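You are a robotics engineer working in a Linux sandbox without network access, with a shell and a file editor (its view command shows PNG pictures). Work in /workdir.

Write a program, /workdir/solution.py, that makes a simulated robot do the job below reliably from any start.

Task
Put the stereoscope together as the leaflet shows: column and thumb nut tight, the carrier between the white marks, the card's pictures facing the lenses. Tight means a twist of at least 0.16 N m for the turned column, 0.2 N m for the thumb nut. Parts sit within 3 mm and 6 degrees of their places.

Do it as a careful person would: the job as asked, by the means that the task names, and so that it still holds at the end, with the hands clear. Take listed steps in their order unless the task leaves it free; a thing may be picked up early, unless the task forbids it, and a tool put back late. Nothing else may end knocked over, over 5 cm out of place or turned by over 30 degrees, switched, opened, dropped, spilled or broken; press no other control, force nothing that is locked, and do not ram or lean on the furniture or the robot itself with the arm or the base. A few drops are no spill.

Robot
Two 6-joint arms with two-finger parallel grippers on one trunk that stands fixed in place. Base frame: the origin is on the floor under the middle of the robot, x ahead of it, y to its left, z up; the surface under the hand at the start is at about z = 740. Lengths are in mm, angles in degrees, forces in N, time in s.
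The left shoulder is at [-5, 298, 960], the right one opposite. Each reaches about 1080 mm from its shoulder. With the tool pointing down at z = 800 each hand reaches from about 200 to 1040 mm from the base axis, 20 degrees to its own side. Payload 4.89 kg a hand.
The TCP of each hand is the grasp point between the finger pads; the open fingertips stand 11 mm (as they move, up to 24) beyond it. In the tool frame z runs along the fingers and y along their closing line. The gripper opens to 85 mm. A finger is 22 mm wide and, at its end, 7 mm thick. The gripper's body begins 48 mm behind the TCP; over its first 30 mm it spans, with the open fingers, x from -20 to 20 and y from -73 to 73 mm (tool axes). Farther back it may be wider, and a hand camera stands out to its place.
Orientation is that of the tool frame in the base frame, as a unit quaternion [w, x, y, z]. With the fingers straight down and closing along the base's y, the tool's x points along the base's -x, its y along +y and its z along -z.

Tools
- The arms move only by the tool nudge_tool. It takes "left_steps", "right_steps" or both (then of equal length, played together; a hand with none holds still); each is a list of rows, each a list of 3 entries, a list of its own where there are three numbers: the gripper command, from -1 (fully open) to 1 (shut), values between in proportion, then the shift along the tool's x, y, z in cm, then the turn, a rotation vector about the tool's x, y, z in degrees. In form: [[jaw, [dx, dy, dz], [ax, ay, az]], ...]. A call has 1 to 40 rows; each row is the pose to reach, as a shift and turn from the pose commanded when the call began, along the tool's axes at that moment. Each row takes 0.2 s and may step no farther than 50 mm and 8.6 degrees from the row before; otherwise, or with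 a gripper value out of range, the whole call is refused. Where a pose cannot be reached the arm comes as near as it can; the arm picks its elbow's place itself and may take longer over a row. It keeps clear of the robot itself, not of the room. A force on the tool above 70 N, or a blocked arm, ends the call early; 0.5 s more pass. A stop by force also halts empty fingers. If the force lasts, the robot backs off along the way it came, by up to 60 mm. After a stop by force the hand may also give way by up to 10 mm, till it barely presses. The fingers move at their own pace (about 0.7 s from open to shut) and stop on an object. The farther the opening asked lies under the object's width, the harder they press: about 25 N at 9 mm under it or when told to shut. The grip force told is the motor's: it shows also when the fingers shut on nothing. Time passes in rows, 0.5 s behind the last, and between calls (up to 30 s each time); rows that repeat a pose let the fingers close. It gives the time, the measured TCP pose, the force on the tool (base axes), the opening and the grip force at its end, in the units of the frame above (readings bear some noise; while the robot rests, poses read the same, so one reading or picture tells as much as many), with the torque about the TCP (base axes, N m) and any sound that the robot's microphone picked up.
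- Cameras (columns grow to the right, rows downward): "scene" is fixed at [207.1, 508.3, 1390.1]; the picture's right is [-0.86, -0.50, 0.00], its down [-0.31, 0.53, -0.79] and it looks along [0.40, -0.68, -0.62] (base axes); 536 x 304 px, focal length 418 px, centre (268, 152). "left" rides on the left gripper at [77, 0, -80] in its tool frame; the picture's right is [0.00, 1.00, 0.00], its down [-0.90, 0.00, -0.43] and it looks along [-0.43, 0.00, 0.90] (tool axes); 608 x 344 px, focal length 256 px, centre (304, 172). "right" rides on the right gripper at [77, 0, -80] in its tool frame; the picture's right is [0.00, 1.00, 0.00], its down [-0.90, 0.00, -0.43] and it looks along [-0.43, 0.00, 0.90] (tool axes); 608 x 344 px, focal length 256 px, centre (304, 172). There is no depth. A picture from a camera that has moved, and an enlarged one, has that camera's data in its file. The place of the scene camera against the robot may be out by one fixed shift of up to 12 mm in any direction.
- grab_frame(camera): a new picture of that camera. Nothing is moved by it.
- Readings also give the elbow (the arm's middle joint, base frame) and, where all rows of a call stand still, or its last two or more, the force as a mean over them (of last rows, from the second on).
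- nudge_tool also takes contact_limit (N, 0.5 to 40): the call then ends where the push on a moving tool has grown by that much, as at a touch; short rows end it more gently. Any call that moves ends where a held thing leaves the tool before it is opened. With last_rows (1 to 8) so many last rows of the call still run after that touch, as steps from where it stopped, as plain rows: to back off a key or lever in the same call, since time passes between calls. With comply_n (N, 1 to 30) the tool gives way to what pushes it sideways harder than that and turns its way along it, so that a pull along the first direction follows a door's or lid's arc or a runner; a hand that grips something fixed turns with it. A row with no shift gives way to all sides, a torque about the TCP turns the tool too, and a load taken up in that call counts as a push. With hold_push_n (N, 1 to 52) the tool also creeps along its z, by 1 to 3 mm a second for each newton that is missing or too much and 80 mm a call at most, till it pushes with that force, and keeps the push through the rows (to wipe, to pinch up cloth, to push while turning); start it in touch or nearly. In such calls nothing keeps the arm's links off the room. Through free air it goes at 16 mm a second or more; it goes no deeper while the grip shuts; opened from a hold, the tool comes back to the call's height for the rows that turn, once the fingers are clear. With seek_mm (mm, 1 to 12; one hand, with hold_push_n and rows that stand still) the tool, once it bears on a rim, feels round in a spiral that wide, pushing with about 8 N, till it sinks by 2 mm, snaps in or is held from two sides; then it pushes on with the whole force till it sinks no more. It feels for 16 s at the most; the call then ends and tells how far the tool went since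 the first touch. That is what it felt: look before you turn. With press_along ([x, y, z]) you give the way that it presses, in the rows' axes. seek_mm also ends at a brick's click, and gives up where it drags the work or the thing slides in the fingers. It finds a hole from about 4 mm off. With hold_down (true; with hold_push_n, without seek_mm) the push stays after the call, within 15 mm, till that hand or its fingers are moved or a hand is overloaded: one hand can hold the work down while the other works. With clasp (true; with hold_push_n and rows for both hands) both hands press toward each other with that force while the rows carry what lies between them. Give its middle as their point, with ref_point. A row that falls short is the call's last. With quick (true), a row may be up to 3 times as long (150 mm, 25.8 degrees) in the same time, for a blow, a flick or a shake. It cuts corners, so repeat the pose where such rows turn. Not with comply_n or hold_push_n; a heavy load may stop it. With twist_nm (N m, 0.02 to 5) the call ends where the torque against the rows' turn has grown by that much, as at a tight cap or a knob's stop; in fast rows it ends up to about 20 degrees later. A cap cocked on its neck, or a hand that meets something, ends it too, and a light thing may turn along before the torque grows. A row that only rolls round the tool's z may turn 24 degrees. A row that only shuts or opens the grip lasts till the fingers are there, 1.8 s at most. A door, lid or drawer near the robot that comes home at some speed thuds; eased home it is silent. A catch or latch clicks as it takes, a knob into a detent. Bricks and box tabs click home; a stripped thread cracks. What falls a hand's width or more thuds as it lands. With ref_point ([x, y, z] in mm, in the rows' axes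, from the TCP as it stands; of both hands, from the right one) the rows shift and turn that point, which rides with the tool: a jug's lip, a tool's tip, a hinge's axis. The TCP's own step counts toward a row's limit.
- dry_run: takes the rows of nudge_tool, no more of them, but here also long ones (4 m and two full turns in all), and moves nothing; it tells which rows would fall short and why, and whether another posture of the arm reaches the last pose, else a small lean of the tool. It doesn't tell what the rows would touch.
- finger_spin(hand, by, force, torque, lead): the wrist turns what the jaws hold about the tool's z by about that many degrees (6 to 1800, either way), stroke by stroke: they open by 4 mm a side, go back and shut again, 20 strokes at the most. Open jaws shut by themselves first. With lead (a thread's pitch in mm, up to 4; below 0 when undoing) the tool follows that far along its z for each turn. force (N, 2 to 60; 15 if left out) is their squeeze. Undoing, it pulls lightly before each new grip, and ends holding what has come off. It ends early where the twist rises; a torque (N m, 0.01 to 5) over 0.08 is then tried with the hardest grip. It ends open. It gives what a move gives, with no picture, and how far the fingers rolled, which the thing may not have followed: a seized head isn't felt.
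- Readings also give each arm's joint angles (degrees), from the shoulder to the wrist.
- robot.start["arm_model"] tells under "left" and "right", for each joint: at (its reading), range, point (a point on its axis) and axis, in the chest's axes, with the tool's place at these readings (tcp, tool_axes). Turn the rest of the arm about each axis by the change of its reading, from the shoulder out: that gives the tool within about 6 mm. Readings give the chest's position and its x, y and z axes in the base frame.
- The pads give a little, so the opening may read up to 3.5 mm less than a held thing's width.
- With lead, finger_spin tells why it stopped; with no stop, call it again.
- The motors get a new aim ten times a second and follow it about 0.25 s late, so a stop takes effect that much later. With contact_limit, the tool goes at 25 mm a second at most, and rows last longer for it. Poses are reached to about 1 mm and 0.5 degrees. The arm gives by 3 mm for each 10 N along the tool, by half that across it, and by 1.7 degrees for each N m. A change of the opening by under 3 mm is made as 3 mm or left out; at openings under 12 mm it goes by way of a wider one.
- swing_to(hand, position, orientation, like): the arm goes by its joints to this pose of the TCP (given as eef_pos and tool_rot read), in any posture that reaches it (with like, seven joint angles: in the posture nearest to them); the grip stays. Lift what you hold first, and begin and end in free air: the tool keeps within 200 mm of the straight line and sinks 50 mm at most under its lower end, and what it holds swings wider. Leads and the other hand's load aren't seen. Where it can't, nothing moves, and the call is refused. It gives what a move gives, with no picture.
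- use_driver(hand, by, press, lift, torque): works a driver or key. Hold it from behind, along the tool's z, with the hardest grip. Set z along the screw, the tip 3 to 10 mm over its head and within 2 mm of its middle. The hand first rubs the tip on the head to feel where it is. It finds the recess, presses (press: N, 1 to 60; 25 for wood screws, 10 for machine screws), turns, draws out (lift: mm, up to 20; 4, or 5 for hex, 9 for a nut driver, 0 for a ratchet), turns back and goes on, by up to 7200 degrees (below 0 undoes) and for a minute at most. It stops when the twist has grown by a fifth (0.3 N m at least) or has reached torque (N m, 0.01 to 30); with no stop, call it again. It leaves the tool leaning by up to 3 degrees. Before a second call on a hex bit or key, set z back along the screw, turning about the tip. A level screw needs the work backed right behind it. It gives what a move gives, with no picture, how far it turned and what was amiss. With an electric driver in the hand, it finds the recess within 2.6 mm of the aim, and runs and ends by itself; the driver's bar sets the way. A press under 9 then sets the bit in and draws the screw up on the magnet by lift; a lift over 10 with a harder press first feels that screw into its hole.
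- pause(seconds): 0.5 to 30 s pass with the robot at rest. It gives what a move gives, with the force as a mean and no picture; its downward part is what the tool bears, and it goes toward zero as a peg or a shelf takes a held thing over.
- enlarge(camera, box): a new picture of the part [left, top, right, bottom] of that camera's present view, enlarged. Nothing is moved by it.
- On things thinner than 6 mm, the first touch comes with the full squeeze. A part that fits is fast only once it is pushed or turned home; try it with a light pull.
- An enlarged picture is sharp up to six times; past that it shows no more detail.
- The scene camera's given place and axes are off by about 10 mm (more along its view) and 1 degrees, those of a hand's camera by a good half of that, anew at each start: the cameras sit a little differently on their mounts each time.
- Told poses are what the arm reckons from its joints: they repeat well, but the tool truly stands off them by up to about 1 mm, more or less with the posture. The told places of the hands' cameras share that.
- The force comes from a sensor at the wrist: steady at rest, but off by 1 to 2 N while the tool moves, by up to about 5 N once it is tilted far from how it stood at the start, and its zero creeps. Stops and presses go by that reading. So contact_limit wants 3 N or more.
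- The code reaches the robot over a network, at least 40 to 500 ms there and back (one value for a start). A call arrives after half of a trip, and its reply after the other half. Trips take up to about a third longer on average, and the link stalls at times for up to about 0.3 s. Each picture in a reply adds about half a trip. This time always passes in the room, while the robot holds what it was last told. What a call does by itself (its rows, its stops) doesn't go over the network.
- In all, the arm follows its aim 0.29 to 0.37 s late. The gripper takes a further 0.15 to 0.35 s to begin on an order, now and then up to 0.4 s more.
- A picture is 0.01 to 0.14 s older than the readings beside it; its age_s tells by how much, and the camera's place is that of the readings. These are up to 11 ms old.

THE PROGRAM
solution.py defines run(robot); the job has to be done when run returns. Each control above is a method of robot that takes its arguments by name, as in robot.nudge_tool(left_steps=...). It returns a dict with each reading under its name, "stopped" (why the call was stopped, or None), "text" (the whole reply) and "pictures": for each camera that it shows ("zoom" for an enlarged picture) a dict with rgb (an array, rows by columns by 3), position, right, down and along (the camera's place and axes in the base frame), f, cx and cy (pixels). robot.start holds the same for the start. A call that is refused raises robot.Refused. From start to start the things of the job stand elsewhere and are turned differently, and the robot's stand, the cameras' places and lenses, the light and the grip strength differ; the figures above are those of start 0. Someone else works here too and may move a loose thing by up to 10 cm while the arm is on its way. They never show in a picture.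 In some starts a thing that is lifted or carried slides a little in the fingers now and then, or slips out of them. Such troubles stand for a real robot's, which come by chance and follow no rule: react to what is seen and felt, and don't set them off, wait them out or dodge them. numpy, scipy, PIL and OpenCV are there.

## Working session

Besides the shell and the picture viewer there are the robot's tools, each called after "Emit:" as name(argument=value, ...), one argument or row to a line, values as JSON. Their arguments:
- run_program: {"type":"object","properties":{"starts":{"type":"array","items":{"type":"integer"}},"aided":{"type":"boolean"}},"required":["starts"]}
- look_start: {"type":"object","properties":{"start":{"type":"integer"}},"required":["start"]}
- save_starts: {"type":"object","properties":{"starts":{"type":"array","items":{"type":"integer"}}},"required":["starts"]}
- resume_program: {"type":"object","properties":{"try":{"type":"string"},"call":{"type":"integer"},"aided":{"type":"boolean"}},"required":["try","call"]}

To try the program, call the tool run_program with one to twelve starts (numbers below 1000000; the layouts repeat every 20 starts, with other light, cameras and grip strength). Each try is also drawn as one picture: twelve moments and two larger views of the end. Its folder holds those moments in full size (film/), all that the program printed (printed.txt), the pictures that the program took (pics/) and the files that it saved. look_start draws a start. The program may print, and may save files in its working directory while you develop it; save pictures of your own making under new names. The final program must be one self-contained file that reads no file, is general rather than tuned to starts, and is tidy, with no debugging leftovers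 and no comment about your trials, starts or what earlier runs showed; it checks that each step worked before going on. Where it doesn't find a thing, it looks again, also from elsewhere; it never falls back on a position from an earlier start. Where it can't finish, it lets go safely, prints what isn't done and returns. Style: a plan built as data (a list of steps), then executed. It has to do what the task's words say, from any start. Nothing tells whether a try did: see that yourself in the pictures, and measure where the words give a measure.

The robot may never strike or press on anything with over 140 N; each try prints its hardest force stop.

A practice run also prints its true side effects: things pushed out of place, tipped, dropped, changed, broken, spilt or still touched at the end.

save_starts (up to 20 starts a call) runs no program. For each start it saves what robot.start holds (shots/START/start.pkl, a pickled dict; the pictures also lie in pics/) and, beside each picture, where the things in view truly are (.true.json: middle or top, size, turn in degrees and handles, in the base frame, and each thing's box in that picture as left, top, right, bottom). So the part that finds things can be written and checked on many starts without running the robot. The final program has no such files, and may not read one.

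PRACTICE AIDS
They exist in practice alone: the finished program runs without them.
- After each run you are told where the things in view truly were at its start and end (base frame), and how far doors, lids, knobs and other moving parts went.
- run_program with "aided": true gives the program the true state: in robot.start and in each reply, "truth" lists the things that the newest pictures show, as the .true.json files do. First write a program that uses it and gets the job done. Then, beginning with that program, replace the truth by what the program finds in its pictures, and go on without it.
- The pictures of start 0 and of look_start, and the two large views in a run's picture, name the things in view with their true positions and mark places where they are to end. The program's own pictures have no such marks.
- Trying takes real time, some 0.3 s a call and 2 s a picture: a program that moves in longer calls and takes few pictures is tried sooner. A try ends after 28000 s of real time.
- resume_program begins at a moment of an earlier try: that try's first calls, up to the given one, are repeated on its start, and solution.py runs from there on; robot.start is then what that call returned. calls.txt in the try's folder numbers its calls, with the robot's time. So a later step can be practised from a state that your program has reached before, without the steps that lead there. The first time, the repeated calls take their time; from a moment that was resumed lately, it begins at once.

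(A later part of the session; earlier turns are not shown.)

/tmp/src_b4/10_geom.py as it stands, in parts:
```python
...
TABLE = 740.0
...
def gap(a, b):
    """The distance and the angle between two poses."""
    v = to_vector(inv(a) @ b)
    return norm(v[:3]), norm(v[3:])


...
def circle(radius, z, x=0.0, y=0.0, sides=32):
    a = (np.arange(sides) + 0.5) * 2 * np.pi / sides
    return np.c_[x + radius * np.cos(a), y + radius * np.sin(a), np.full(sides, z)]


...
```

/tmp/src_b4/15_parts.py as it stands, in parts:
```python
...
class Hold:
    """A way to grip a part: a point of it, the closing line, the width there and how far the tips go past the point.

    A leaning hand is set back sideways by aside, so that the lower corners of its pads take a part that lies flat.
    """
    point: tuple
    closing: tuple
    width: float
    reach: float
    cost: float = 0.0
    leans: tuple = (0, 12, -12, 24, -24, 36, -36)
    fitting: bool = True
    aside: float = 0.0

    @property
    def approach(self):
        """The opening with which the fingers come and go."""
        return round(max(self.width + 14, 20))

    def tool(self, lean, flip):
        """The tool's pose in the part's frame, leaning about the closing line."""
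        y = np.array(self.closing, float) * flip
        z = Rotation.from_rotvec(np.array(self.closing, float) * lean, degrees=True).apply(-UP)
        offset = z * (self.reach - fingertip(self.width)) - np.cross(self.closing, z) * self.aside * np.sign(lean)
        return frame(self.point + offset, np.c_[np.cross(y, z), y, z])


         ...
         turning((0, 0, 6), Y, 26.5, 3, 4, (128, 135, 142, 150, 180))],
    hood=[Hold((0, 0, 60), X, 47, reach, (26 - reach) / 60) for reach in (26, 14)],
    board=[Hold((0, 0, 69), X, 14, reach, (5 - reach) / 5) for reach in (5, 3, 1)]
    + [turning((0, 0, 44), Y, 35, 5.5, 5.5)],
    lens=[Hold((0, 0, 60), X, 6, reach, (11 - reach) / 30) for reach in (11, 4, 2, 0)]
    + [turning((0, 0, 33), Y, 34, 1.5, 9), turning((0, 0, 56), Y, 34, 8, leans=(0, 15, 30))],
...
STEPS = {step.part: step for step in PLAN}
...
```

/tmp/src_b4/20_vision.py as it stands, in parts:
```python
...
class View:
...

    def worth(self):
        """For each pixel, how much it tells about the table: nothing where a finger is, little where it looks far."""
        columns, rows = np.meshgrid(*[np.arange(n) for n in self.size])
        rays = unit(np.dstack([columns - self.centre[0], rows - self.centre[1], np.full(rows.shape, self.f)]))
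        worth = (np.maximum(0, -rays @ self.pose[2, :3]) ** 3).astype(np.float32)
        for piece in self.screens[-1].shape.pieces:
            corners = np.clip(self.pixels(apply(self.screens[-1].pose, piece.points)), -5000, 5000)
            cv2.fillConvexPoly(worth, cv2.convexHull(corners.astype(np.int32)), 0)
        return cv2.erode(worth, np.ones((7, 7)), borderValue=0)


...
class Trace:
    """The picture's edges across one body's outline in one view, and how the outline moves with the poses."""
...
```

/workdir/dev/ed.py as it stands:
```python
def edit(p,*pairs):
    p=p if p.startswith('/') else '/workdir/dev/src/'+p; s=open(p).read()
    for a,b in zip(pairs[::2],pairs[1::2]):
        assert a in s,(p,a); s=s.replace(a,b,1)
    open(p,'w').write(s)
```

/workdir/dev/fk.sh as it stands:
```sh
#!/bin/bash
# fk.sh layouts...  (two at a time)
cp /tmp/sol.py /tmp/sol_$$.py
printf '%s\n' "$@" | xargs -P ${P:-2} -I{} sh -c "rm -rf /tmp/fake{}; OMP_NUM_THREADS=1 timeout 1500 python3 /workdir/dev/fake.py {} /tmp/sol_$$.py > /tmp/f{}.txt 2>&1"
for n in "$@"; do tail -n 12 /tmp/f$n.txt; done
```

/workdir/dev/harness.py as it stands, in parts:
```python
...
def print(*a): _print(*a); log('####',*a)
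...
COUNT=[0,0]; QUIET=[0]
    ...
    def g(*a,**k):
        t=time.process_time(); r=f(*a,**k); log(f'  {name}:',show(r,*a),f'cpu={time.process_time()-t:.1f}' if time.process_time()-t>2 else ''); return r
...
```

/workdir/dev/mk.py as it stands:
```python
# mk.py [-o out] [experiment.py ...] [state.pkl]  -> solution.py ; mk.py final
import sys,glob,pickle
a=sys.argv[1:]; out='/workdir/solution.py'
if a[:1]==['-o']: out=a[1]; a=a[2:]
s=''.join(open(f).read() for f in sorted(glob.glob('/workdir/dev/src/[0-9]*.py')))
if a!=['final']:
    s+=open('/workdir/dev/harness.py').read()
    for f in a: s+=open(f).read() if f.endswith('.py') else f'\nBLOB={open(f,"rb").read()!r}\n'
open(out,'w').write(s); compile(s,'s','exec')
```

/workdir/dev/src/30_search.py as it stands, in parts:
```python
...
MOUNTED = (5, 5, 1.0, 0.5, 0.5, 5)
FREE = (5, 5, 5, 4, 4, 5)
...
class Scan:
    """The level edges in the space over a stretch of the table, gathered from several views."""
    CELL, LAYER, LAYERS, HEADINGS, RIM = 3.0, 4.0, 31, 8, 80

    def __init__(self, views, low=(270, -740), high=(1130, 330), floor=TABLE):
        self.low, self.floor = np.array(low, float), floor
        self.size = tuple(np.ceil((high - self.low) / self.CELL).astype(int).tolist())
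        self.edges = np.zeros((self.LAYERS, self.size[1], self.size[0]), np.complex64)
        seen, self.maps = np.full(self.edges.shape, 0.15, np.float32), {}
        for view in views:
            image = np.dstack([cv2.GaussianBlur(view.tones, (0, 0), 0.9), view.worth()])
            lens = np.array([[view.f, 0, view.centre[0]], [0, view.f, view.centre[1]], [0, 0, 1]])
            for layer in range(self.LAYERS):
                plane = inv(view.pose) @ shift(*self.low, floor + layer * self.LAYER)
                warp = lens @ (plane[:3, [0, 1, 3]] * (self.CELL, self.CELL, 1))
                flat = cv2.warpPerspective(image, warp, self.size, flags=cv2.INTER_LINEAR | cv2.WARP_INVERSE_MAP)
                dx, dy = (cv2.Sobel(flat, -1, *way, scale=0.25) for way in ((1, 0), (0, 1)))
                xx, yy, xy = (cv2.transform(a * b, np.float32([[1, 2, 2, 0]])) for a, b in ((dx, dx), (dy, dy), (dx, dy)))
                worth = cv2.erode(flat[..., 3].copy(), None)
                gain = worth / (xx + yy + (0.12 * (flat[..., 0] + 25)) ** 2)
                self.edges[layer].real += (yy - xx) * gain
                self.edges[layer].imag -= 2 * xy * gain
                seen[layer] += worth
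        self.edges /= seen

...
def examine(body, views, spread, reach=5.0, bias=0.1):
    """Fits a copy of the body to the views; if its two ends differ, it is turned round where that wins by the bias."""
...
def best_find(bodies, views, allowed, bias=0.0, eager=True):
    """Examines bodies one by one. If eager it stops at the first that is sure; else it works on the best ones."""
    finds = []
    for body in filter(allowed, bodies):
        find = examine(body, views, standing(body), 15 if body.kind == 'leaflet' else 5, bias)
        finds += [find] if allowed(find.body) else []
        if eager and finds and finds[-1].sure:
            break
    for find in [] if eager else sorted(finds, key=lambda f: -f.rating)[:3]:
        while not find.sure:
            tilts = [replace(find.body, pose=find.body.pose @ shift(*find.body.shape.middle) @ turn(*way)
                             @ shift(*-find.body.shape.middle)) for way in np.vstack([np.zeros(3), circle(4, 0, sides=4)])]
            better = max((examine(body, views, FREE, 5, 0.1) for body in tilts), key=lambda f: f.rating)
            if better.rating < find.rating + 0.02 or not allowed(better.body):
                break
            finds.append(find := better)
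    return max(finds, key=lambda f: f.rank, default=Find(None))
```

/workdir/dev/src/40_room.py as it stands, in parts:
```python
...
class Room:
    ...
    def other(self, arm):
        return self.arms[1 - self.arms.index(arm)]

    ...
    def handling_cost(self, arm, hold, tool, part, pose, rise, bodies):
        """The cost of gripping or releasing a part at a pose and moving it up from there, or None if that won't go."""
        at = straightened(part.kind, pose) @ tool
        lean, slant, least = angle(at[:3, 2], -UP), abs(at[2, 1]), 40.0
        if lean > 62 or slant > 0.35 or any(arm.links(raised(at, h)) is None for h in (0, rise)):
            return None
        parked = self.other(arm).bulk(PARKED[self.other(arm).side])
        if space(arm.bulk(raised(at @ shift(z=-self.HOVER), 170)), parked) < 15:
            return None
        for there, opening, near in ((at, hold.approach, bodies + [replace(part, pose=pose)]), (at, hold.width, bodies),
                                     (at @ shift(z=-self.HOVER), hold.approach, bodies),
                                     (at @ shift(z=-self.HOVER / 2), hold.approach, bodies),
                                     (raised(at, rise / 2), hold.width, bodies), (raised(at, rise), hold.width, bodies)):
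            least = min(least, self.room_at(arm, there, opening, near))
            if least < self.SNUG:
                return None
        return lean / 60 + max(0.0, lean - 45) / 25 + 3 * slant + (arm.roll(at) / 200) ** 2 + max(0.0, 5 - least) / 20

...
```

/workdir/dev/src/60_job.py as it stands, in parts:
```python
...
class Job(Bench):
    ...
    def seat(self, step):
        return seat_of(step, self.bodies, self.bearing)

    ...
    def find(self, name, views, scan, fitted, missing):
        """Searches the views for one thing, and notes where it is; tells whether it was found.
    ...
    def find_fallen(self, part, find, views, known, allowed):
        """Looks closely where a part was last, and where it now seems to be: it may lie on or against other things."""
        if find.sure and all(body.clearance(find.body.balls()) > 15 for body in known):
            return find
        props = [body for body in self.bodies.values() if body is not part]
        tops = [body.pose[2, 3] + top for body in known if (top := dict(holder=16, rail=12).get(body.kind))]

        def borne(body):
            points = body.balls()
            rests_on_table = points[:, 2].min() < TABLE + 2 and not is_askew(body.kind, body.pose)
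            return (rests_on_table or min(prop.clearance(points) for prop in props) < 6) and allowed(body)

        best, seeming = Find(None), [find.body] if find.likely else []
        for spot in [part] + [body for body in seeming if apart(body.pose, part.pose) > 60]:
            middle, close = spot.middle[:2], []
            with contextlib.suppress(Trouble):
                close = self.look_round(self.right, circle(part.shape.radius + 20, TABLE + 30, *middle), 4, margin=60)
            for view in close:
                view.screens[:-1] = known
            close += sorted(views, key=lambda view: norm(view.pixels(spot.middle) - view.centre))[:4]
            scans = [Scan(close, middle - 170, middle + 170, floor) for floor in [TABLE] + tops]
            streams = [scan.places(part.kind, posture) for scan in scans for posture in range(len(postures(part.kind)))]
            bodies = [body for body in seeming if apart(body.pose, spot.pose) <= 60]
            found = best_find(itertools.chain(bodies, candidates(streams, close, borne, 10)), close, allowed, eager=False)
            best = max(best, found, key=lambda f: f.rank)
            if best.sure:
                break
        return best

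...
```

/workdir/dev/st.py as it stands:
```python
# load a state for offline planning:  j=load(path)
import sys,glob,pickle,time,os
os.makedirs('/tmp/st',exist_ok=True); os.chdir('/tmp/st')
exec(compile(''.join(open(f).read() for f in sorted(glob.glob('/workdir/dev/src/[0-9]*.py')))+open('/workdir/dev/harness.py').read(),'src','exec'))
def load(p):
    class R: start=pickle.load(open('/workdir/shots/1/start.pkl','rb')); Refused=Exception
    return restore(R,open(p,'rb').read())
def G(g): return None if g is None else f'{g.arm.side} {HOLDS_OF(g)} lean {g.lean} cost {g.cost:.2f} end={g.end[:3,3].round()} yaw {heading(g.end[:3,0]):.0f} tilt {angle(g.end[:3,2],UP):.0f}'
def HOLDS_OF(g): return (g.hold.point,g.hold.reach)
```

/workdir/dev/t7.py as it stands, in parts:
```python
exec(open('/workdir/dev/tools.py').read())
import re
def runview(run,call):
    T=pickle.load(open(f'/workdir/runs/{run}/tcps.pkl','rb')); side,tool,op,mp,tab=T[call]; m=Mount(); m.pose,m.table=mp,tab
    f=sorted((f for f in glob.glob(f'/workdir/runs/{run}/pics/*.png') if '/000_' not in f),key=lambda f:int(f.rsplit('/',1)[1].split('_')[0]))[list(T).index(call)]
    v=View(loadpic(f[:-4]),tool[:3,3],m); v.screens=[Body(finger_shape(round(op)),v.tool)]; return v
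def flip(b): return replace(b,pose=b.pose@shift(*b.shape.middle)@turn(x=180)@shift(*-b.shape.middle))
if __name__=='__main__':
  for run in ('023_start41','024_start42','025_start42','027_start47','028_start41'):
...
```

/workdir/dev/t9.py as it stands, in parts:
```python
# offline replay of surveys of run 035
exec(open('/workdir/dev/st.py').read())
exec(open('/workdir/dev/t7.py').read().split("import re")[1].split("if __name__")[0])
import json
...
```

```bash
cd /workdir; sed -i 's/\[list(T).index(call)\]/[list(T).index(call)-len(T)]/' dev/t7.py; for w in 0 1 2; do timeout 150 python3 dev/t9.py $w | tail -2; tail -n 32 /tmp/st/log.txt | cut -c1-150; done
```

```text
lens 1 at=[ 624.5 -353.6  756.4] yaw=28.9 tilt=0.0 26
  examine foot n=8 e=0.66 c=0.70 d=[ 0.9  0.2  0.3  0.   0.  -0.4] at=[ 547.2 -130.5  740.3] yaw=-13.8 tilt=0.1
  follow_rail: at=[ 547.4 -130.5  860. ] yaw=67.9 tilt=0.0 cpu=5.8
  examine holder n=8 e=0.65 c=0.66 d=[ 0.9  0.2  1.  -0.  -0.1  0.1] at=[ 668.  -397.3  742.1] yaw=-3.5 tilt=0.2
  examine leaflet n=8 e=0.59 c=0.82 d=[ 1.7 -2.4 -0.1 -0.3 -0.1  0. ] at=[ 872.3 -242.   739.9] yaw=-0.3 tilt=0.3
  examine hood n=8 e=0.72 c=0.70 d=[-0.4  0.6  0.7 -0.   0.  -0.1] at=[466.    4.3 741.1] yaw=-102.1 tilt=0.1
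  examine carrier n=8 e=0.57 c=0.59 d=[ 0.3  0.5  0.1 -0.   0.  -0.1] at=[733.2 -46.6 739.8] yaw=-50.5 tilt=0.1
  examine board n=8 e=0.61 c=0.61 d=[ 0.4 -0.1  0.9 -0.  -0.2  0.1] at=[716.6 164.7 741. ] yaw=-14.0 tilt=0.5
  examine fin n=8 e=0.60 c=0.62 d=[ 0.1 -0.3  0.5  0.1 -0.  -0.4] at=[509.1 150.3 740.6] yaw=18.4 tilt=0.2
  examine card n=8 e=0.82 c=0.74 facing=2.46 d=[0.  0.2 0.4 0.2 0.3 0.3] at=[ 700.7 -399.6  747.1] yaw=-3.6 tilt=2.0
  examine lens n=8 e=0.61 c=0.73 d=[ 1.1 -0.   0.1 -0.2 -0.2  0.3] at=[ 631.3 -441.4  745.1] yaw=-2.0 tilt=1.7
  examine lens n=8 e=0.38 c=0.55 d=[-4.  -1.2 -0.  -0.1  0.8  0.1] at=[ 631.7 -351.2  746. ] yaw=-3.4 tilt=0.8
  examine lens n=8 e=0.12 c=0.03 d=[-8.1 -2.8 -0.1 -0.5  0.4 -2.8] at=[715.6 194.  891.9] yaw=-16.8 tilt=0.6
  examine lens n=8 e=0.32 c=0.07 d=[ 1.7 -3.2  0.2 -1.3 -2.6 -2.2] at=[ 874.7 -380.2  740.2] yaw=-2.1 tilt=2.9
  examine lens n=8 e=0.27 c=0.15 d=[-0.8  1.7 -0.3  0.1 -1.8  0.5] at=[705.9 -81.3 739.7] yaw=-52.0 tilt=1.8
  examine lens n=8 e=0.33 c=0.17 d=[ 0.3  3.8 -1.   1.3 -2.4 -5.1] at=[785.9 -14.5 739. ] yaw=-50.1 tilt=2.7
  examine lens n=8 e=0.54 c=0.16 d=[ -0.2   2.6  63.6 178.9  -0.1   0.3] at=[ 626.5 -497.7  743.2] yaw=-106.7 tilt=90.2
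  examine lens n=8 e=0.03 c=0.05 d=[ 0.1 -2.5 -1.6 -0.4 -0.2  0.1] at=[ 661.3 -284.2  742.9] yaw=21.9 tilt=89.8
  examine lens n=8 e=0.32 c=0.04 d=[ 0.4  5.   9.9 11.3  0.1  0.4] at=[ 659.2 -100.4  742.6] yaw=154.7 tilt=90.2
  examine#41 lens n=4 e=0.63 c=0.65 d=[-0.6 -0.3  0.4 -1.3 -0.1  6.4] at=[ 624.5 -353.6  756.4] yaw=28.9 tilt=1.3
  examine#42 lens n=4 e=0.42 c=0.59 d=[-9.3  1.6  0.9 -1.8  5.1  0.9] at=[ 616.1 -435.7  755. ] yaw=-179.1 tilt=12.0
  examine#43 lens n=4 e=0.43 c=0.51 d=[ 1.   2.3  1.5  3.6 -1.   4.9] at=[ 642.5 -349.7  758. ] yaw=-152.0 tilt=16.5
  examine#44 lens n=4 e=0.63 c=0.66 d=[ -0.  -14.9   0.5 -14.    1.    5.6] at=[ 625.3 -354.8  757.1] yaw=-151.3 tilt=3.0
  examine#45 lens n=4 e=0.40 c=0.58 d=[-3.3 -0.1  0.9 -0.3  3.7 -1.3] at=[ 636.5 -350.9  756.8] yaw=10.2 tilt=13.3
  examine#46 lens n=4 e=0.51 c=0.58 d=[ 1.8 16.9 -0.5  8.7 -1.9  6.1] at=[ 620.5 -347.6  755.5] yaw=-150.6 tilt=8.3
  examine#47 lens n=4 e=0.41 c=0.11 d=[-6.8  3.1 -0.1  0.1  0.  -3.7] at=[ 705.1 -353.   755.9] yaw=-3.7 tilt=0.1
  examine#48 lens n=4 e=0.63 c=0.65 d=[ 1.  14.9  0.5 14.  -0.4  2. ] at=[ 625.3 -354.8  757.1] yaw=28.9 tilt=3.0
  examine#49 lens n=4 e=0.38 c=0.21 d=[ 7.8 -0.6 -0.1  2.9 -3.1 -3. ] at=[ 719.5 -373.6  754.5] yaw=176.9 tilt=14.1
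  examine#50 lens n=4 e=0.51 c=0.58 d=[ -1.7 -14.2  -1.5  -8.4   1.3   2.8] at=[ 620.4 -347.6  755.4] yaw=29.8 tilt=8.7
  find_fallen: lens e=0.63 c=0.65 at=[ 624.5 -353.6  756.4] yaw=28.9 tilt=1.3 cpu=8.2
  survey: wall -578.0 mount [-4.94 -6.14 -1.6  -0.13 -0.58 -0.37] cpu=30.6
#### lens 1 at=[ 624.5 -353.6  756.4] yaw=28.9 tilt=0.0 26
no more pictures
fin at=[560.  -75.8 740. ] yaw=108.2 tilt=0.0 35
  examine fin n=8 e=0.16 c=0.10 d=[ 0.1  0.2 -3.7 -0.   1.6  1. ] at=[ 705.5 -522.   750.6] yaw=86.3 tilt=97.2
  examine fin n=8 e=0.25 c=0.71 d=[ 0.5 -9.  -2.   1.7 -1.   0.2] at=[718.2 -62.3 758.5] yaw=60.5 tilt=89.0
  examine fin n=8 e=0.18 c=0.28 d=[ 0.6  3.2 -0.8  1.4 -0.6  2. ] at=[721.7 -83.4 758.4] yaw=123.9 tilt=89.5
  examine fin n=8 e=0.23 c=0.17 d=[ 0.3 -3.2  0.3 -4.   0.  -1.1] at=[648.9 -93.2 758.7] yaw=-170.3 tilt=90.1
  examine#48 fin n=4 e=0.26 c=0.58 d=[-0.6  2.4 -1.  -0.3 -0.  -1.5] at=[ 496.1 -208.7  894.6] yaw=155.1 tilt=89.8
  examine#49 fin n=4 e=0.26 c=0.56 d=[-1.6 -0.1  0.1  0.5  3.5 -3.4] at=[ 522.4 -156.1  894.2] yaw=153.2 tilt=92.6
  examine#50 fin n=4 e=0.27 c=0.60 d=[ 0.4  5.7 -5.4  2.1  3.3 -0.6] at=[ 521.8 -167.2  889.2] yaw=153.2 tilt=91.5
  examine#51 fin n=4 e=0.28 c=0.64 d=[-0.7  0.2 -0.7 -0.2  1.6 -1. ] at=[ 530.7 -144.6  882.3] yaw=163.2 tilt=97.3
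  examine#52 fin n=4 e=0.28 c=0.61 d=[-2.4  2.4 -0.3 -2.9  5.3  1.5] at=[ 524.5 -152.8  890.7] yaw=158.1 tilt=101.3
  examine#53 fin n=4 e=0.36 c=0.62 d=[ 5.8 -0.4 -1.1 -2.8 -4.9 -1.6] at=[582.3 -38.9 882.9] yaw=-21.8 tilt=100.0
  examine#54 fin n=4 e=0.33 c=0.66 d=[-1.  -1.4  3.4 -2.7  0.9  0.4] at=[ 487.  -200.3  912.5] yaw=-112.0 tilt=133.9
  examine#55 fin n=4 e=0.34 c=0.57 d=[ 0.7  6.   6.9  0.7  0.4 -5.5] at=[ 516.8 -184.   885.2] yaw=157.3 tilt=95.5
  examine#56 fin n=4 e=0.30 c=0.59 d=[-3.2 -2.4 -1.  -5.6  4.1  0.8] at=[ 526.3 -153.2  890.8] yaw=160.3 tilt=103.3
  examine#57 fin n=4 e=0.32 c=0.56 d=[ 1.6  4.6  1.1  1.6 -1.9 -3.2] at=[607.8  25.  888.9] yaw=154.3 tilt=87.5
  examine#58 fin n=4 e=0.33 c=0.68 d=[ 0.8  0.8  2.9 -0.2  0.9 -0.7] at=[ 488.1 -201.7  909.9] yaw=-112.2 tilt=134.0
  examine#59 fin n=4 e=0.33 c=0.67 d=[ 2.  -0.4  3.1 -2.9 -1.2 -0.8] at=[ 488.2 -201.6  909.8] yaw=-112.7 tilt=133.9
  examine#60 fin n=4 e=0.32 c=0.67 d=[ 1.9  2.2  3.3  2.6 -1.2 -0.8] at=[ 488.3 -201.5  909.6] yaw=-112.6 tilt=134.1
  examine#61 fin n=4 e=0.32 c=0.67 d=[-0.4  2.1  3.   2.5  2.8 -0.5] at=[ 488.1 -201.8  909.9] yaw=-111.7 tilt=134.2
  examine#62 fin n=4 e=0.33 c=0.68 d=[-0.4 -0.5  2.8 -2.9  2.9 -0.5] at=[ 488.  -201.7  909.9] yaw=-111.8 tilt=133.9
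  examine#63 fin n=4 e=0.37 c=0.61 d=[ 0.2 -0.   0.3 -0.6 -0.2 -1.9] at=[582.6 -38.7 882.9] yaw=-21.3 tilt=100.6
  examine#64 fin n=4 e=0.37 c=0.61 d=[ 1.5 -1.4  0.4 -3.3 -2.8 -2.1] at=[582.5 -38.6 882.8] yaw=-21.5 tilt=100.5
  examine#65 fin n=4 e=0.37 c=0.61 d=[ 1.6  1.4  0.4  2.1 -2.8 -2.2] at=[582.5 -38.6 883. ] yaw=-21.4 tilt=100.8
  examine#66 fin n=4 e=0.37 c=0.61 d=[-1.1  1.3  0.4  2.   2.5 -1.8] at=[582.7 -38.7 883. ] yaw=-21.0 tilt=100.8
  examine#67 fin n=4 e=0.37 c=0.61 d=[-1.2 -1.4  0.4 -3.4  2.4 -1.7] at=[582.7 -38.8 882.8] yaw=-21.1 tilt=100.5
  examine#68 fin n=4 e=0.32 c=0.63 d=[-1.1  1.7  4.7  0.1  0.8 -2.9] at=[ 530.4 -149.2  880. ] yaw=162.8 tilt=97.2
  examine#69 fin n=4 e=0.29 c=0.64 d=[ 1.1 -1.5 -0.4  1.1  1.  -2.2] at=[ 531.2 -144.3  882.4] yaw=159.6 tilt=93.3
  examine#70 fin n=4 e=0.32 c=0.63 d=[ 0.1  2.7  4.7  2.5 -1.9 -2.9] at=[ 530.5 -149.2  880.2] yaw=162.8 tilt=97.6
  examine#71 fin n=4 e=0.29 c=0.65 d=[-1.5  1.4 -0.3 -0.5  1.3 -2.4] at=[ 530.8 -144.3  882.5] yaw=165.2 tilt=100.6
  examine#72 fin n=4 e=0.29 c=0.65 d=[-1.6 -1.3 -0.1 -3.5  2.7 -1.7] at=[ 530.8 -144.5  882.2] yaw=163.6 tilt=97.9
  find_fallen: fin e=0.33 c=0.66 at=[ 487.  -200.3  912.5] yaw=-112.0 tilt=133.9 cpu=15.6
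#### no more pictures
#### fin at=[560.  -75.8 740. ] yaw=108.2 tilt=0.0 35
board at=[734.6 -74.5 759.5] yaw=-1.1 tilt=21.3 86
  examine board n=8 e=0.45 c=0.42 d=[-4.8 -5.8 -0.1 -0.   0.1 -1.4] at=[ 712.  -370.6  739.9] yaw=-3.4 tilt=0.1
  examine board n=8 e=0.20 c=0.33 d=[-0.2 -7.7  3.8 -4.3 -0.  -2.4] at=[ 708.7 -122.8  751.1] yaw=-90.8 tilt=93.3
  examine board n=8 e=0.18 c=0.20 d=[-0.2  0.9  1.6  1.1  0.5 -4.2] at=[ 680.3 -159.9  751.2] yaw=-32.0 tilt=93.7
  examine board n=8 e=0.14 c=0.07 d=[-3.4  6.5  4.1  3.6  4.7  1.8] at=[ 678.7 -574.9  754.3] yaw=-102.3 tilt=97.9
  examine board n=8 e=0.35 c=0.49 d=[ -0.4 -11.5  -1.7  -7.8   1.8  -0.4] at=[732.2 -81.9 757.3] yaw=179.4 tilt=17.0
  examine board n=8 e=0.26 c=0.46 d=[-0.3  6.6  1.6  1.6 -0.5  0.8] at=[733.3 -86.9 744.7] yaw=-7.1 tilt=16.6
  examine board n=8 e=0.35 c=0.47 d=[ 0.3 14.5 -2.4  7.7 -1.7 -0.4] at=[731.8 -81.9 756.6] yaw=-0.5 tilt=17.1
  examine board n=8 e=0.19 c=0.43 d=[ 0.1  5.3  1.7  0.3 -0.3 -1.1] at=[730.6 -51.4 767.6] yaw=123.0 tilt=10.2
  examine board n=8 e=0.26 c=0.47 d=[ 1.  -0.2 -1.6  0.4 -0.6  0.5] at=[751.3 -78.4 749.3] yaw=-3.6 tilt=10.9
  examine board n=8 e=0.28 c=0.45 d=[ 0.  -2.3  0.3  4.7  0.  -1.6] at=[735.  -80.7 743.3] yaw=-9.7 tilt=17.6
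  examine board n=8 e=0.18 c=0.47 d=[ 0.9 -3.  -0.6 -1.5 -0.5 -0.1] at=[730.4 -50.7 765.8] yaw=-56.2 tilt=9.0
  examine board n=8 e=0.28 c=0.47 d=[-1.3 -0.3 -1.7  0.1  1.7  0.9] at=[751.6 -80.9 749.3] yaw=176.5 tilt=10.5
  examine board n=8 e=0.34 c=0.44 d=[ 0.4 -1.  -2.5  6.2 -1.   3.8] at=[731.8 -79.4 756.6] yaw=-0.1 tilt=17.4
  examine board n=8 e=0.28 c=0.46 d=[-1.7 -4.7  0.9  0.9  0.8 -0.9] at=[737.3 -74.1 752.7] yaw=175.0 tilt=9.7
  examine board n=8 e=0.58 c=0.51 d=[-1.6 -7.6  1.6 -8.9  1.7 -0.1] at=[734.5 -74.6 759.4] yaw=179.0 tilt=21.2
  examine board n=8 e=0.58 c=0.51 d=[  0.1  -9.4   2.1 -11.9  -1.1  -0.4] at=[734.6 -74.5 759.5] yaw=178.9 tilt=21.3
  examine board n=8 e=0.58 c=0.51 d=[ 0.1 -5.9  1.4 -6.3 -1.1 -0.4] at=[734.6 -74.5 759.5] yaw=178.9 tilt=21.3
  examine board n=8 e=0.58 c=0.51 d=[-3.4 -5.9  1.5 -6.2  4.5  0.1] at=[734.6 -74.5 759.5] yaw=178.9 tilt=21.3
  examine board n=8 e=0.37 c=0.49 d=[-1.7 -4.2 -0.4 -5.   2.6  0.2] at=[732.  -79.4 757.1] yaw=179.6 tilt=18.2
  examine board n=8 e=0.57 c=0.52 d=[ 1.7  7.6  2.3  8.7 -1.8 -0.1] at=[734.4 -74.7 759.4] yaw=-1.0 tilt=21.0
  examine board n=8 e=0.58 c=0.52 d=[ 3.4  5.9  2.1  6.  -4.6  0.2] at=[734.4 -74.7 759.4] yaw=-0.9 tilt=21.2
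  examine board n=8 e=0.37 c=0.48 d=[ 1.8  4.   0.   4.8 -2.7  0.1] at=[731.8 -79.7 756.8] yaw=-0.4 tilt=18.2
  examine board n=8 e=0.58 c=0.51 d=[ 0.1  9.5  2.8 12.   1.  -0.4] at=[734.6 -74.5 759.5] yaw=-1.1 tilt=21.3
  examine board n=8 e=0.58 c=0.51 d=[ 0.1  6.1  2.1  6.3  1.  -0.4] at=[734.6 -74.5 759.5] yaw=-1.1 tilt=21.3
  examine board n=8 e=0.58 c=0.51 d=[ 1.8  5.3  3.   9.5 -2.3 -0.5] at=[734.6 -74.5 759.5] yaw=-1.1 tilt=21.3
  examine board n=8 e=0.58 c=0.52 d=[ 3.5  3.6  2.9  6.7 -5.2 -0.2] at=[734.6 -74.5 759.5] yaw=-1.1 tilt=21.3
  examine board n=8 e=0.58 c=0.51 d=[ 3.5  6.9  3.3 12.3 -5.2 -0.3] at=[734.6 -74.5 759.5] yaw=-1.1 tilt=21.2
  examine board n=8 e=0.58 c=0.51 d=[ 0.2  7.   3.2 12.3  0.5 -0.8] at=[734.6 -74.5 759.5] yaw=-1.1 tilt=21.3
  examine board n=8 e=0.58 c=0.51 d=[ 0.2  3.6  2.7  6.7  0.5 -0.7] at=[734.6 -74.5 759.5] yaw=-1.1 tilt=21.3
  find_fallen: board e=0.58 c=0.52 at=[734.6 -74.5 759.5] yaw=-1.1 tilt=21.3 cpu=55.1
  survey: wall -578.0 mount [-4.94 -6.14 -1.6  -0.13 -0.58 -0.37] cpu=96.4
#### board at=[734.6 -74.5 759.5] yaw=-1.1 tilt=21.3 86
```

```bash
cd /workdir; cat > /tmp/e.py <<'E'
exec(open('/workdir/dev/ed.py').read())
edit('20_vision.py','''    def worth(self):
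        """For each pixel, how much it tells about the table: nothing where a finger is, little where it looks far."""
''','''    def worth(self, known=()):
        """How much each pixel tells: nothing on a finger or on the outline of a known body, little if it looks far."""
''','''        return cv2.erode(worth, np.ones((7, 7)), borderValue=0)
''','''        worth = cv2.erode(worth, np.ones((7, 7)), borderValue=0)
        for trace in (Trace(self, body, 1.0) for body in known):
            for pixel in np.rint(trace.pixels).astype(int).tolist() if trace.count else ():
                cv2.circle(worth, pixel, round(max(2, 1.5 * trace.scale)), 0, -1)
        return worth
''')
edit('30_search.py','floor=TABLE):','floor=TABLE, known=()):','view.worth()])','view.worth(known)])',
'"""The level edges in the space over a stretch of the table, gathered from several views."""','"""The level edges in the space over a stretch of the table, gathered from views; known bodies are left out."""')
edit('60_job.py','middle + 170, floor) for','middle + 170, floor, known) for')
E
python3 /tmp/e.py; for w in 1 0 2; do timeout 150 python3 dev/t9.py $w | tail -1; grep "examine" /tmp/st/log.txt | grep -v "n=8 .*tilt=\(0\|9\)" | tail -n 14 | cut -c1-150; done
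```

```text
fin at=[561.4 -76.6 872. ] yaw=108.6 tilt=0.0 39
  examine#54 fin n=4 e=0.31 c=0.38 d=[-1.1 -2.1  1.5  0.8  3.8  0.1] at=[ 571.2 -105.5  892.5] yaw=-159.9 tilt=93.5
  examine#55 fin n=4 e=0.27 c=0.46 d=[-2.9  2.9  0.2  1.3  4.2 -1.5] at=[536.4 -93.5 878.8] yaw=119.9 tilt=35.6
  examine#56 fin n=4 e=0.38 c=0.47 d=[-1.1 -4.8 -1.7 -4.6  0.7 -0.4] at=[550.2 -80.4 871.6] yaw=110.8 tilt=12.4
  examine#57 fin n=4 e=0.26 c=0.42 d=[-0.3  4.5 -0.6  3.8  0.5  0.5] at=[539.7 -87.7 874.1] yaw=-57.3 tilt=30.2
  examine#58 fin n=4 e=0.54 c=0.43 d=[-2.9  1.1  0.1  1.1  4.4  0.1] at=[561.5 -76.2 872.7] yaw=-71.2 tilt=2.0
  examine#59 fin n=4 e=0.55 c=0.43 d=[-1.5 -0.3 -0.  -1.6  1.9 -0.1] at=[561.5 -76.  872.7] yaw=-71.3 tilt=1.9
  examine#60 fin n=4 e=0.55 c=0.43 d=[-1.5  2.6  0.   3.9  1.8  0.2] at=[561.5 -76.1 872.6] yaw=-71.2 tilt=1.8
  examine#61 fin n=4 e=0.54 c=0.43 d=[-4.2  2.5  0.3  3.8  7.   0.2] at=[561.4 -76.3 872.7] yaw=-71.1 tilt=2.1
  examine#62 fin n=4 e=0.54 c=0.42 d=[-4.2 -0.3  0.3 -1.7  7.1 -0. ] at=[561.5 -76.3 872.7] yaw=-71.2 tilt=2.2
  examine#63 fin n=4 e=0.38 c=0.47 d=[ 0.1 -0.5  0.  -0.6 -0.1  0.2] at=[550.6 -80.1 871.6] yaw=111.0 tilt=11.8
  examine#64 fin n=4 e=0.39 c=0.47 d=[ 1.3 -1.7  0.1 -3.1 -2.6  0. ] at=[550.4 -80.4 871.6] yaw=110.9 tilt=12.2
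  examine#65 fin n=4 e=0.39 c=0.48 d=[ 1.4  0.8  0.1  1.9 -2.6  0.3] at=[550.9 -80.1 871.6] yaw=111.2 tilt=11.6
  examine#66 fin n=4 e=0.39 c=0.47 d=[-1.1  0.8  0.1  2.   2.4  0.2] at=[550.7 -79.8 871.6] yaw=111.0 tilt=11.6
  examine#67 fin n=4 e=0.38 c=0.47 d=[-1.2 -1.8  0.  -3.1  2.4  0.1] at=[550.3 -80.  871.5] yaw=110.9 tilt=12.1
lens 1 at=[ 624.5 -353.6  756.4] yaw=28.9 tilt=0.0 27
  examine lens n=8 e=0.32 c=0.07 d=[ 1.7 -3.2  0.2 -1.3 -2.6 -2.2] at=[ 874.7 -380.2  740.2] yaw=-2.1 tilt=2.9
  examine lens n=8 e=0.27 c=0.15 d=[-0.8  1.7 -0.3  0.1 -1.8  0.5] at=[705.9 -81.3 739.7] yaw=-52.0 tilt=1.8
  examine lens n=8 e=0.33 c=0.17 d=[ 0.3  3.8 -1.   1.3 -2.4 -5.1] at=[785.9 -14.5 739. ] yaw=-50.1 tilt=2.7
  examine lens n=8 e=0.03 c=0.05 d=[ 0.1 -2.5 -1.6 -0.4 -0.2  0.1] at=[ 661.3 -284.2  742.9] yaw=21.9 tilt=89.8
  examine#41 lens n=4 e=0.63 c=0.65 d=[-0.6 -0.3  0.4 -1.3 -0.1  6.4] at=[ 624.5 -353.6  756.4] yaw=28.9 tilt=1.3
  examine#42 lens n=4 e=0.43 c=0.51 d=[ 1.   2.3  1.5  3.6 -1.   4.9] at=[ 642.5 -349.7  758. ] yaw=-152.0 tilt=16.5
  examine#43 lens n=4 e=0.63 c=0.66 d=[ -0.  -14.9   0.5 -14.    1.    5.6] at=[ 625.3 -354.8  757.1] yaw=-151.3 tilt=3.0
  examine#44 lens n=4 e=0.40 c=0.58 d=[-3.3 -0.1  0.9 -0.3  3.7 -1.3] at=[ 636.5 -350.9  756.8] yaw=10.2 tilt=13.3
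  examine#45 lens n=4 e=0.63 c=0.65 d=[-0.9 14.9  0.5 14.  -1.7  9.1] at=[ 625.3 -354.8  757.1] yaw=28.4 tilt=3.0
  examine#46 lens n=4 e=0.55 c=0.60 d=[ 2.8 14.  -0.8 11.6 -1.1  5.3] at=[ 621.5 -348.3  756.1] yaw=-151.7 tilt=5.4
  examine#47 lens n=4 e=0.52 c=0.58 d=[ -1.4 -12.4  -0.4 -10.5   1.3   6.8] at=[ 621.4 -346.7  756.9] yaw=26.1 tilt=6.5
  examine#48 lens n=4 e=0.40 c=0.58 d=[ 5.5  5.1  1.9  3.2 -4.7  3.1] at=[ 609.9 -354.9  757.1] yaw=29.9 tilt=12.8
  examine#49 lens n=4 e=0.36 c=0.53 d=[-5.6  1.5 -2.9  0.4  5.6  0.8] at=[ 620.4 -351.6  752.5] yaw=-179.1 tilt=11.4
  examine#50 lens n=4 e=0.36 c=0.59 d=[10.   0.4  1.7 -1.2 -4.7  0.5] at=[ 619.7 -356.7  739.6] yaw=12.0 tilt=12.3
board at=[734.6 -74.5 759.5] yaw=-1.1 tilt=21.3 126
  examine board n=8 e=0.31 c=0.46 d=[ 1.2  0.3 -0.9 -0.5 -2.1  0.2] at=[734.4 -77.8 745.8] yaw=-6.8 tilt=18.5
  examine board n=8 e=0.31 c=0.45 d=[ 1.1  2.2  0.1  3.3 -2.1  0.3] at=[734.3 -79.7 746.5] yaw=-6.6 tilt=17.8
  examine board n=8 e=0.31 c=0.45 d=[0.4 1.4 2.  2.4 0.6 0.2] at=[737.4 -80.9 747.6] yaw=-7.0 tilt=14.7
  examine board n=8 e=0.32 c=0.47 d=[-1.4  2.6  0.4  2.2  2.1 -0.4] at=[736.1 -75.9 747.1] yaw=-7.5 tilt=18.4
  examine board n=8 e=0.38 c=0.44 d=[-5.5  3.5 -0.1  4.   0.6  6.1] at=[731.4 -71.8 749.1] yaw=-1.2 tilt=21.5
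  examine board n=8 e=0.37 c=0.44 d=[-3.9  1.6 -0.5  1.1 -1.6  6. ] at=[731.2 -71.8 749.1] yaw=-1.3 tilt=21.8
  examine board n=8 e=0.31 c=0.46 d=[ 1.3 -0.4 -1.5  0.1 -1.8  0.4] at=[734.8 -77.7 745.5] yaw=-6.8 tilt=18.1
  examine board n=8 e=0.34 c=0.48 d=[-2.3  4.   2.1  5.9  3.8  0.1] at=[736.3 -74.  749.4] yaw=-7.1 tilt=21.0
  examine board n=8 e=0.40 c=0.50 d=[-5.4  2.4  7.2  2.5  3.1  4.7] at=[734.7 -73.1 755.6] yaw=-2.6 tilt=21.9
  examine board n=8 e=0.58 c=0.52 d=[-1.1 -0.2  4.1 -0.4 -0.4  1.7] at=[734.6 -74.5 759.5] yaw=-1.1 tilt=21.3
  examine board n=8 e=0.58 c=0.52 d=[ 0.6 -1.8  4.1 -3.3 -3.2  1.7] at=[734.6 -74.5 759.5] yaw=-1.1 tilt=21.3
  examine board n=8 e=0.58 c=0.52 d=[ 0.6  1.4  4.1  2.3 -3.2  1.6] at=[734.6 -74.5 759.5] yaw=-1.1 tilt=21.3
  examine board n=8 e=0.58 c=0.52 d=[-2.7  1.4  4.2  2.4  2.4  1.7] at=[734.6 -74.5 759.5] yaw=-1.1 tilt=21.3
  examine board n=8 e=0.58 c=0.51 d=[-2.6 -1.8  4.2 -3.2  2.5  1.7] at=[734.6 -74.5 759.5] yaw=-1.1 tilt=21.3
```

```bash
cd /workdir; cat > /tmp/e.py <<'E'
exec(open('/workdir/dev/ed.py').read())
edit('30_search.py','''        while not find.sure:
''','''        while not any(other.sure for other in finds):
''')
edit('15_parts.py','''    A leaning hand is set back sideways by aside, so that the lower corners of its pads take a part that lies flat.
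''','''    A leaning hand is set back sideways by aside, so that the lower corners of its pads take a part that lies flat.
    Inside tells that one finger goes into the part's hollow.
''','''    aside: float = 0.0

''','''    aside: float = 0.0
    inside: bool = False

''','''for reach in (26, 14)],
''','''for reach in (26, 14)]
    + [Hold((end * 23.5, side * 58.5, 37), Y, 5, 8, 1.0, (end * 45, end * 38, end * 52), False, inside=True)
       for end in SIDES for side in SIDES],
''')
edit('40_room.py','''        for there, opening, near in ((at, hold.approach, bodies + [replace(part, pose=pose)]), (at, hold.width, bodies),
''','''        itself = [] if hold.inside else [replace(part, pose=pose)]
        for there, opening, near in ((at, hold.approach, bodies + itself), (at, hold.width, bodies),
''')
E
python3 /tmp/e.py
cat > /tmp/t.py <<'E'
exec(open('/workdir/dev/st.py').read())
exec(open('/workdir/dev/t7.py').read().split("import re")[1].split("if __name__")[0])
import json
def loadpic(path):
    d=json.load(open(path+'.json')); d['rgb']=np.array(Image.open(path+'.png').convert('RGB')); return d
for R in ('033_start60','033_start64','033_start68','033_start63'):
  for nm in ('nut','hood','board','lens 1','lens 2','fin','carrier','card'):
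    fs=sorted(glob.glob(f'/workdir/runs/{R}/state_*_{nm.replace(" ","")}.pkl'))
    if not fs: continue
    j=load(fs[0]); c0=COUNT[1]; T=pickle.load(open(f'/workdir/runs/{R}/tcps.pkl','rb'))
    V=[runview(R,c) for c in [c for c in T if c>c0][:2]]
    for v in V: v.screens[:-1]=list(j.bodies.values())
    b=replace(j.bodies[nm],pose=j.seat(STEPS[nm]))
    f=examine(b,V,MOUNTED,2); g=examine(b,V,FREE,8)
    print(R,nm,f'{f.edges:.2f} {f.colours:.2f} {f.likely} | {g.edges:.2f} {g.colours:.2f} {g.likely}',np.round(gap(g.body.pose,b.pose),1))
E
python3 /tmp/t.py; grep -h "examine#.* lens n=[1-5] " runs/033_start6[048]/log.txt | grep " 89[0-9]\.\|891\|892" | cut -c1-60 | head -20
```

```text
033_start60 nut 0.00 0.00 False | 0.00 0.00 False [0. 0.]
033_start60 hood 0.11 0.34 False | 0.13 0.30 False [5.9 5.1]
033_start60 board 0.09 0.19 False | 0.11 0.17 False [3.2 0.9]
033_start60 lens 1 0.25 0.13 False | 0.48 0.13 False [6.  1.5]
033_start60 lens 2 0.21 0.13 False | 0.38 0.16 False [11.8  0.8]
033_start60 fin 0.09 0.32 False | 0.22 0.26 False [9.6 0.8]
033_start60 carrier 0.06 0.25 False | 0.06 0.25 False [1.8 0.9]
033_start60 card 0.12 0.64 False | 0.40 0.62 False [13.7  0.5]
033_start64 nut 0.10 0.29 False | 0.10 0.29 False [0.9 0.1]
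033_start64 hood 0.13 0.36 False | 0.12 0.37 False [0.8 0.8]
033_start64 board 0.10 0.10 False | 0.15 0.08 False [11.2  5.8]
033_start64 lens 1 0.24 0.09 False | 0.51 0.13 False [8.5 3. ]
033_start64 lens 2 0.31 0.08 False | 0.52 0.11 False [4.9 2.2]
033_start64 fin 0.12 0.30 False | 0.28 0.24 False [9.  1.6]
033_start64 carrier 0.07 0.20 False | 0.12 0.18 False [7.8 0.9]
033_start64 card 0.19 0.60 False | 0.43 0.56 True [12.   1.5]
033_start68 nut 0.12 0.33 False | 0.12 0.32 False [1.1 0.5]
033_start68 hood 0.13 0.34 False | 0.12 0.35 False [1.9 1.5]
033_start68 board 0.15 0.20 False | 0.16 0.19 False [3.4 0.8]
033_start68 lens 1 0.00 0.00 False | 0.00 0.00 False [0. 0.]
033_start68 lens 2 0.21 0.11 False | 0.51 0.17 False [10.8  0.4]
033_start68 fin 0.11 0.37 False | 0.23 0.34 False [8.3 1.4]
033_start68 carrier 0.11 0.14 False | 0.16 0.13 False [8.8 2.1]
033_start68 card 0.37 0.59 False | 0.37 0.59 False [1.3 0.8]
033_start63 nut 0.17 0.37 False | 0.22 0.37 False [9.2 0.2]
033_start63 hood 0.11 0.38 False | 0.18 0.35 False [2.  1.9]
033_start63 board 0.14 0.21 False | 0.15 0.21 False [2.2 1.9]
033_start63 lens 1 0.27 0.14 False | 0.46 0.18 False [7.2 5.5]
033_start63 lens 2 0.34 0.13 False | 0.36 0.14 False [1.9 3. ]
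033_start63 fin 0.11 0.38 False | 0.27 0.28 False [9.4 0.8]
033_start63 carrier 0.07 0.15 False | 0.10 0.17 False [8.1 4.7]
033_start63 card 0.21 0.61 False | 0.52 0.62 True [ 10.5 178.7]
  examine#60 lens n=1 e=0.89 c=0.50 d=[ 0.   0.3 -0.   0.   
  examine#61 lens n=1 e=0.88 c=0.53 d=[-0.2 -0.1  0.4 -0.9  
  examine#68 lens n=1 e=0.86 c=0.47 d=[-0.4  0.3 -0.   0.   
  examine#69 lens n=1 e=0.83 c=0.47 d=[-0.6  0.5 -0.2  0.2  
  examine#99 lens n=5 e=0.62 c=0.50 d=[0.2 0.7 0.2 0.  0.1 0
  examine#100 lens n=5 e=0.67 c=0.50 d=[-1.1  1.1 -0.8  0.3 
  examine#101 lens n=5 e=0.65 c=0.68 d=[ 0.2  0.6  0.1 -0.1 
  examine#102 lens n=5 e=0.66 c=0.69 d=[-0.3  0.5  0.1 -0.5 
  examine#48 lens n=1 e=0.85 c=0.14 d=[-0.2  0.1  0.   0.  -
  examine#49 lens n=1 e=0.87 c=0.07 d=[-0.1 -0.5 -1.1 -0.6  
  examine#56 lens n=1 e=0.84 c=0.14 d=[ 0.   0.9 -0.1 -0.   
  examine#57 lens n=1 e=0.82 c=0.08 d=[-0.8  0.4 -0.   0.9  
  examine#97 lens n=5 e=0.75 c=0.42 d=[ 0.4  0.  -0.4 -0.1 -
  examine#98 lens n=5 e=0.75 c=0.43 d=[-0.5 -0.1 -0.6 -0.8 -
  examine#99 lens n=5 e=0.80 c=0.46 d=[ 0.   0.4 -0.5  0.1 -
  examine#100 lens n=5 e=0.81 c=0.46 d=[-1.3  0.1 -0.5  0.3 
  examine#57 lens n=1 e=0.90 c=0.65 d=[ 0.2  0.6  0.   0.   
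  examine#58 lens n=1 e=0.90 c=0.64 d=[-0.3  1.1  0.5  0.5  
  examine#65 lens n=1 e=0.91 c=0.25 d=[ 0.2 -0.1 -0.   0.   
  examine#66 lens n=1 e=0.91 c=0.22 d=[-0.2 -0.2 -1.9  0.3 -
```

```bash
cd /workdir; grep -h "examine.* card " runs/03[0-3]*/log.txt | grep -o "n=[0-9]* e=[0-9.]* c=[0-9.]*\|ERR=.*" | paste - - | sort -t= -k3 | head -20; python3 dev/mk.py -o /tmp/sol.py; time dev/fk.sh 13 19
```

```text
n=8 e=0.20 c=0.72	ERR=[-28.4   4.9  34.2] T175/90
n=1 e=0.21 c=0.85	ERR=[-2.5  0.8 -0.5] T-26/2
n=8 e=0.24 c=0.67	ERR=[44.4 -3.3 33.2] T175/90
n=8 e=0.33 c=0.63	ERR=[45.5 -3.  59.2] T175/90
n=5 e=0.62 c=0.54	ERR=[ 0.4  0.1 -1.5] T-26/2
n=5 e=0.62 c=0.65	ERR=[ 0.9 -0.2 -0.7] T16/0
n=1 e=0.62 c=0.72	ERR=[ 2.1 -0.6 -0.2] T-26/2
n=5 e=0.63 c=0.65	ERR=[ 1.  -0.2 -0.6] T16/0
n=1 e=0.63 c=0.88	ERR=[-0.  -1.   0.5] T10/0
n=2 e=0.65 c=0.51	ERR=[ 0.4  0.3 -1.2] T-26/2
n=8 e=0.65 c=0.69	ERR=[  1.6   5.9 -15. ] T175/90
n=8 e=0.65 c=0.69	ERR=[  1.7   6.3 -15. ] T175/90
n=8 e=0.65 c=0.71	ERR=[  1.6   7.4 -15. ] T175/90
n=8 e=0.65 c=0.72	ERR=[  1.7   6.5 -14.9] T175/90
n=8 e=0.66 c=0.66	ERR=[  1.8   6.9 -15.1] T175/90
n=8 e=0.66 c=0.69	ERR=[  1.4   6.4 -15. ] T175/90
n=8 e=0.66 c=0.73	ERR=[  1.6   5.8 -15.1] T175/90
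n=8 e=0.66 c=0.73	ERR=[  1.6   6.5 -15. ] T175/90
n=8 e=0.67 c=0.72	ERR=[  1.3   5.3 -14.8] T175/90
n=1 e=0.70 c=0.73	ERR=[ 1.4 -0.7 -0.7] T68/0
The stereoscope is put together.
FAKE END 13 placed 10 sim 705 calls 354 pics 117 cpu 124 []
The stereoscope is put together.
FAKE END 19 placed 10 sim 758 calls 378 pics 124 cpu 130 []
real	2m11.673s
user	4m6.979s
sys	0m0.837s
```

```bash
cd /workdir; python3 dev/mk.py; cp -r dev/src /tmp/src_b5
```

```text
(no output)
```

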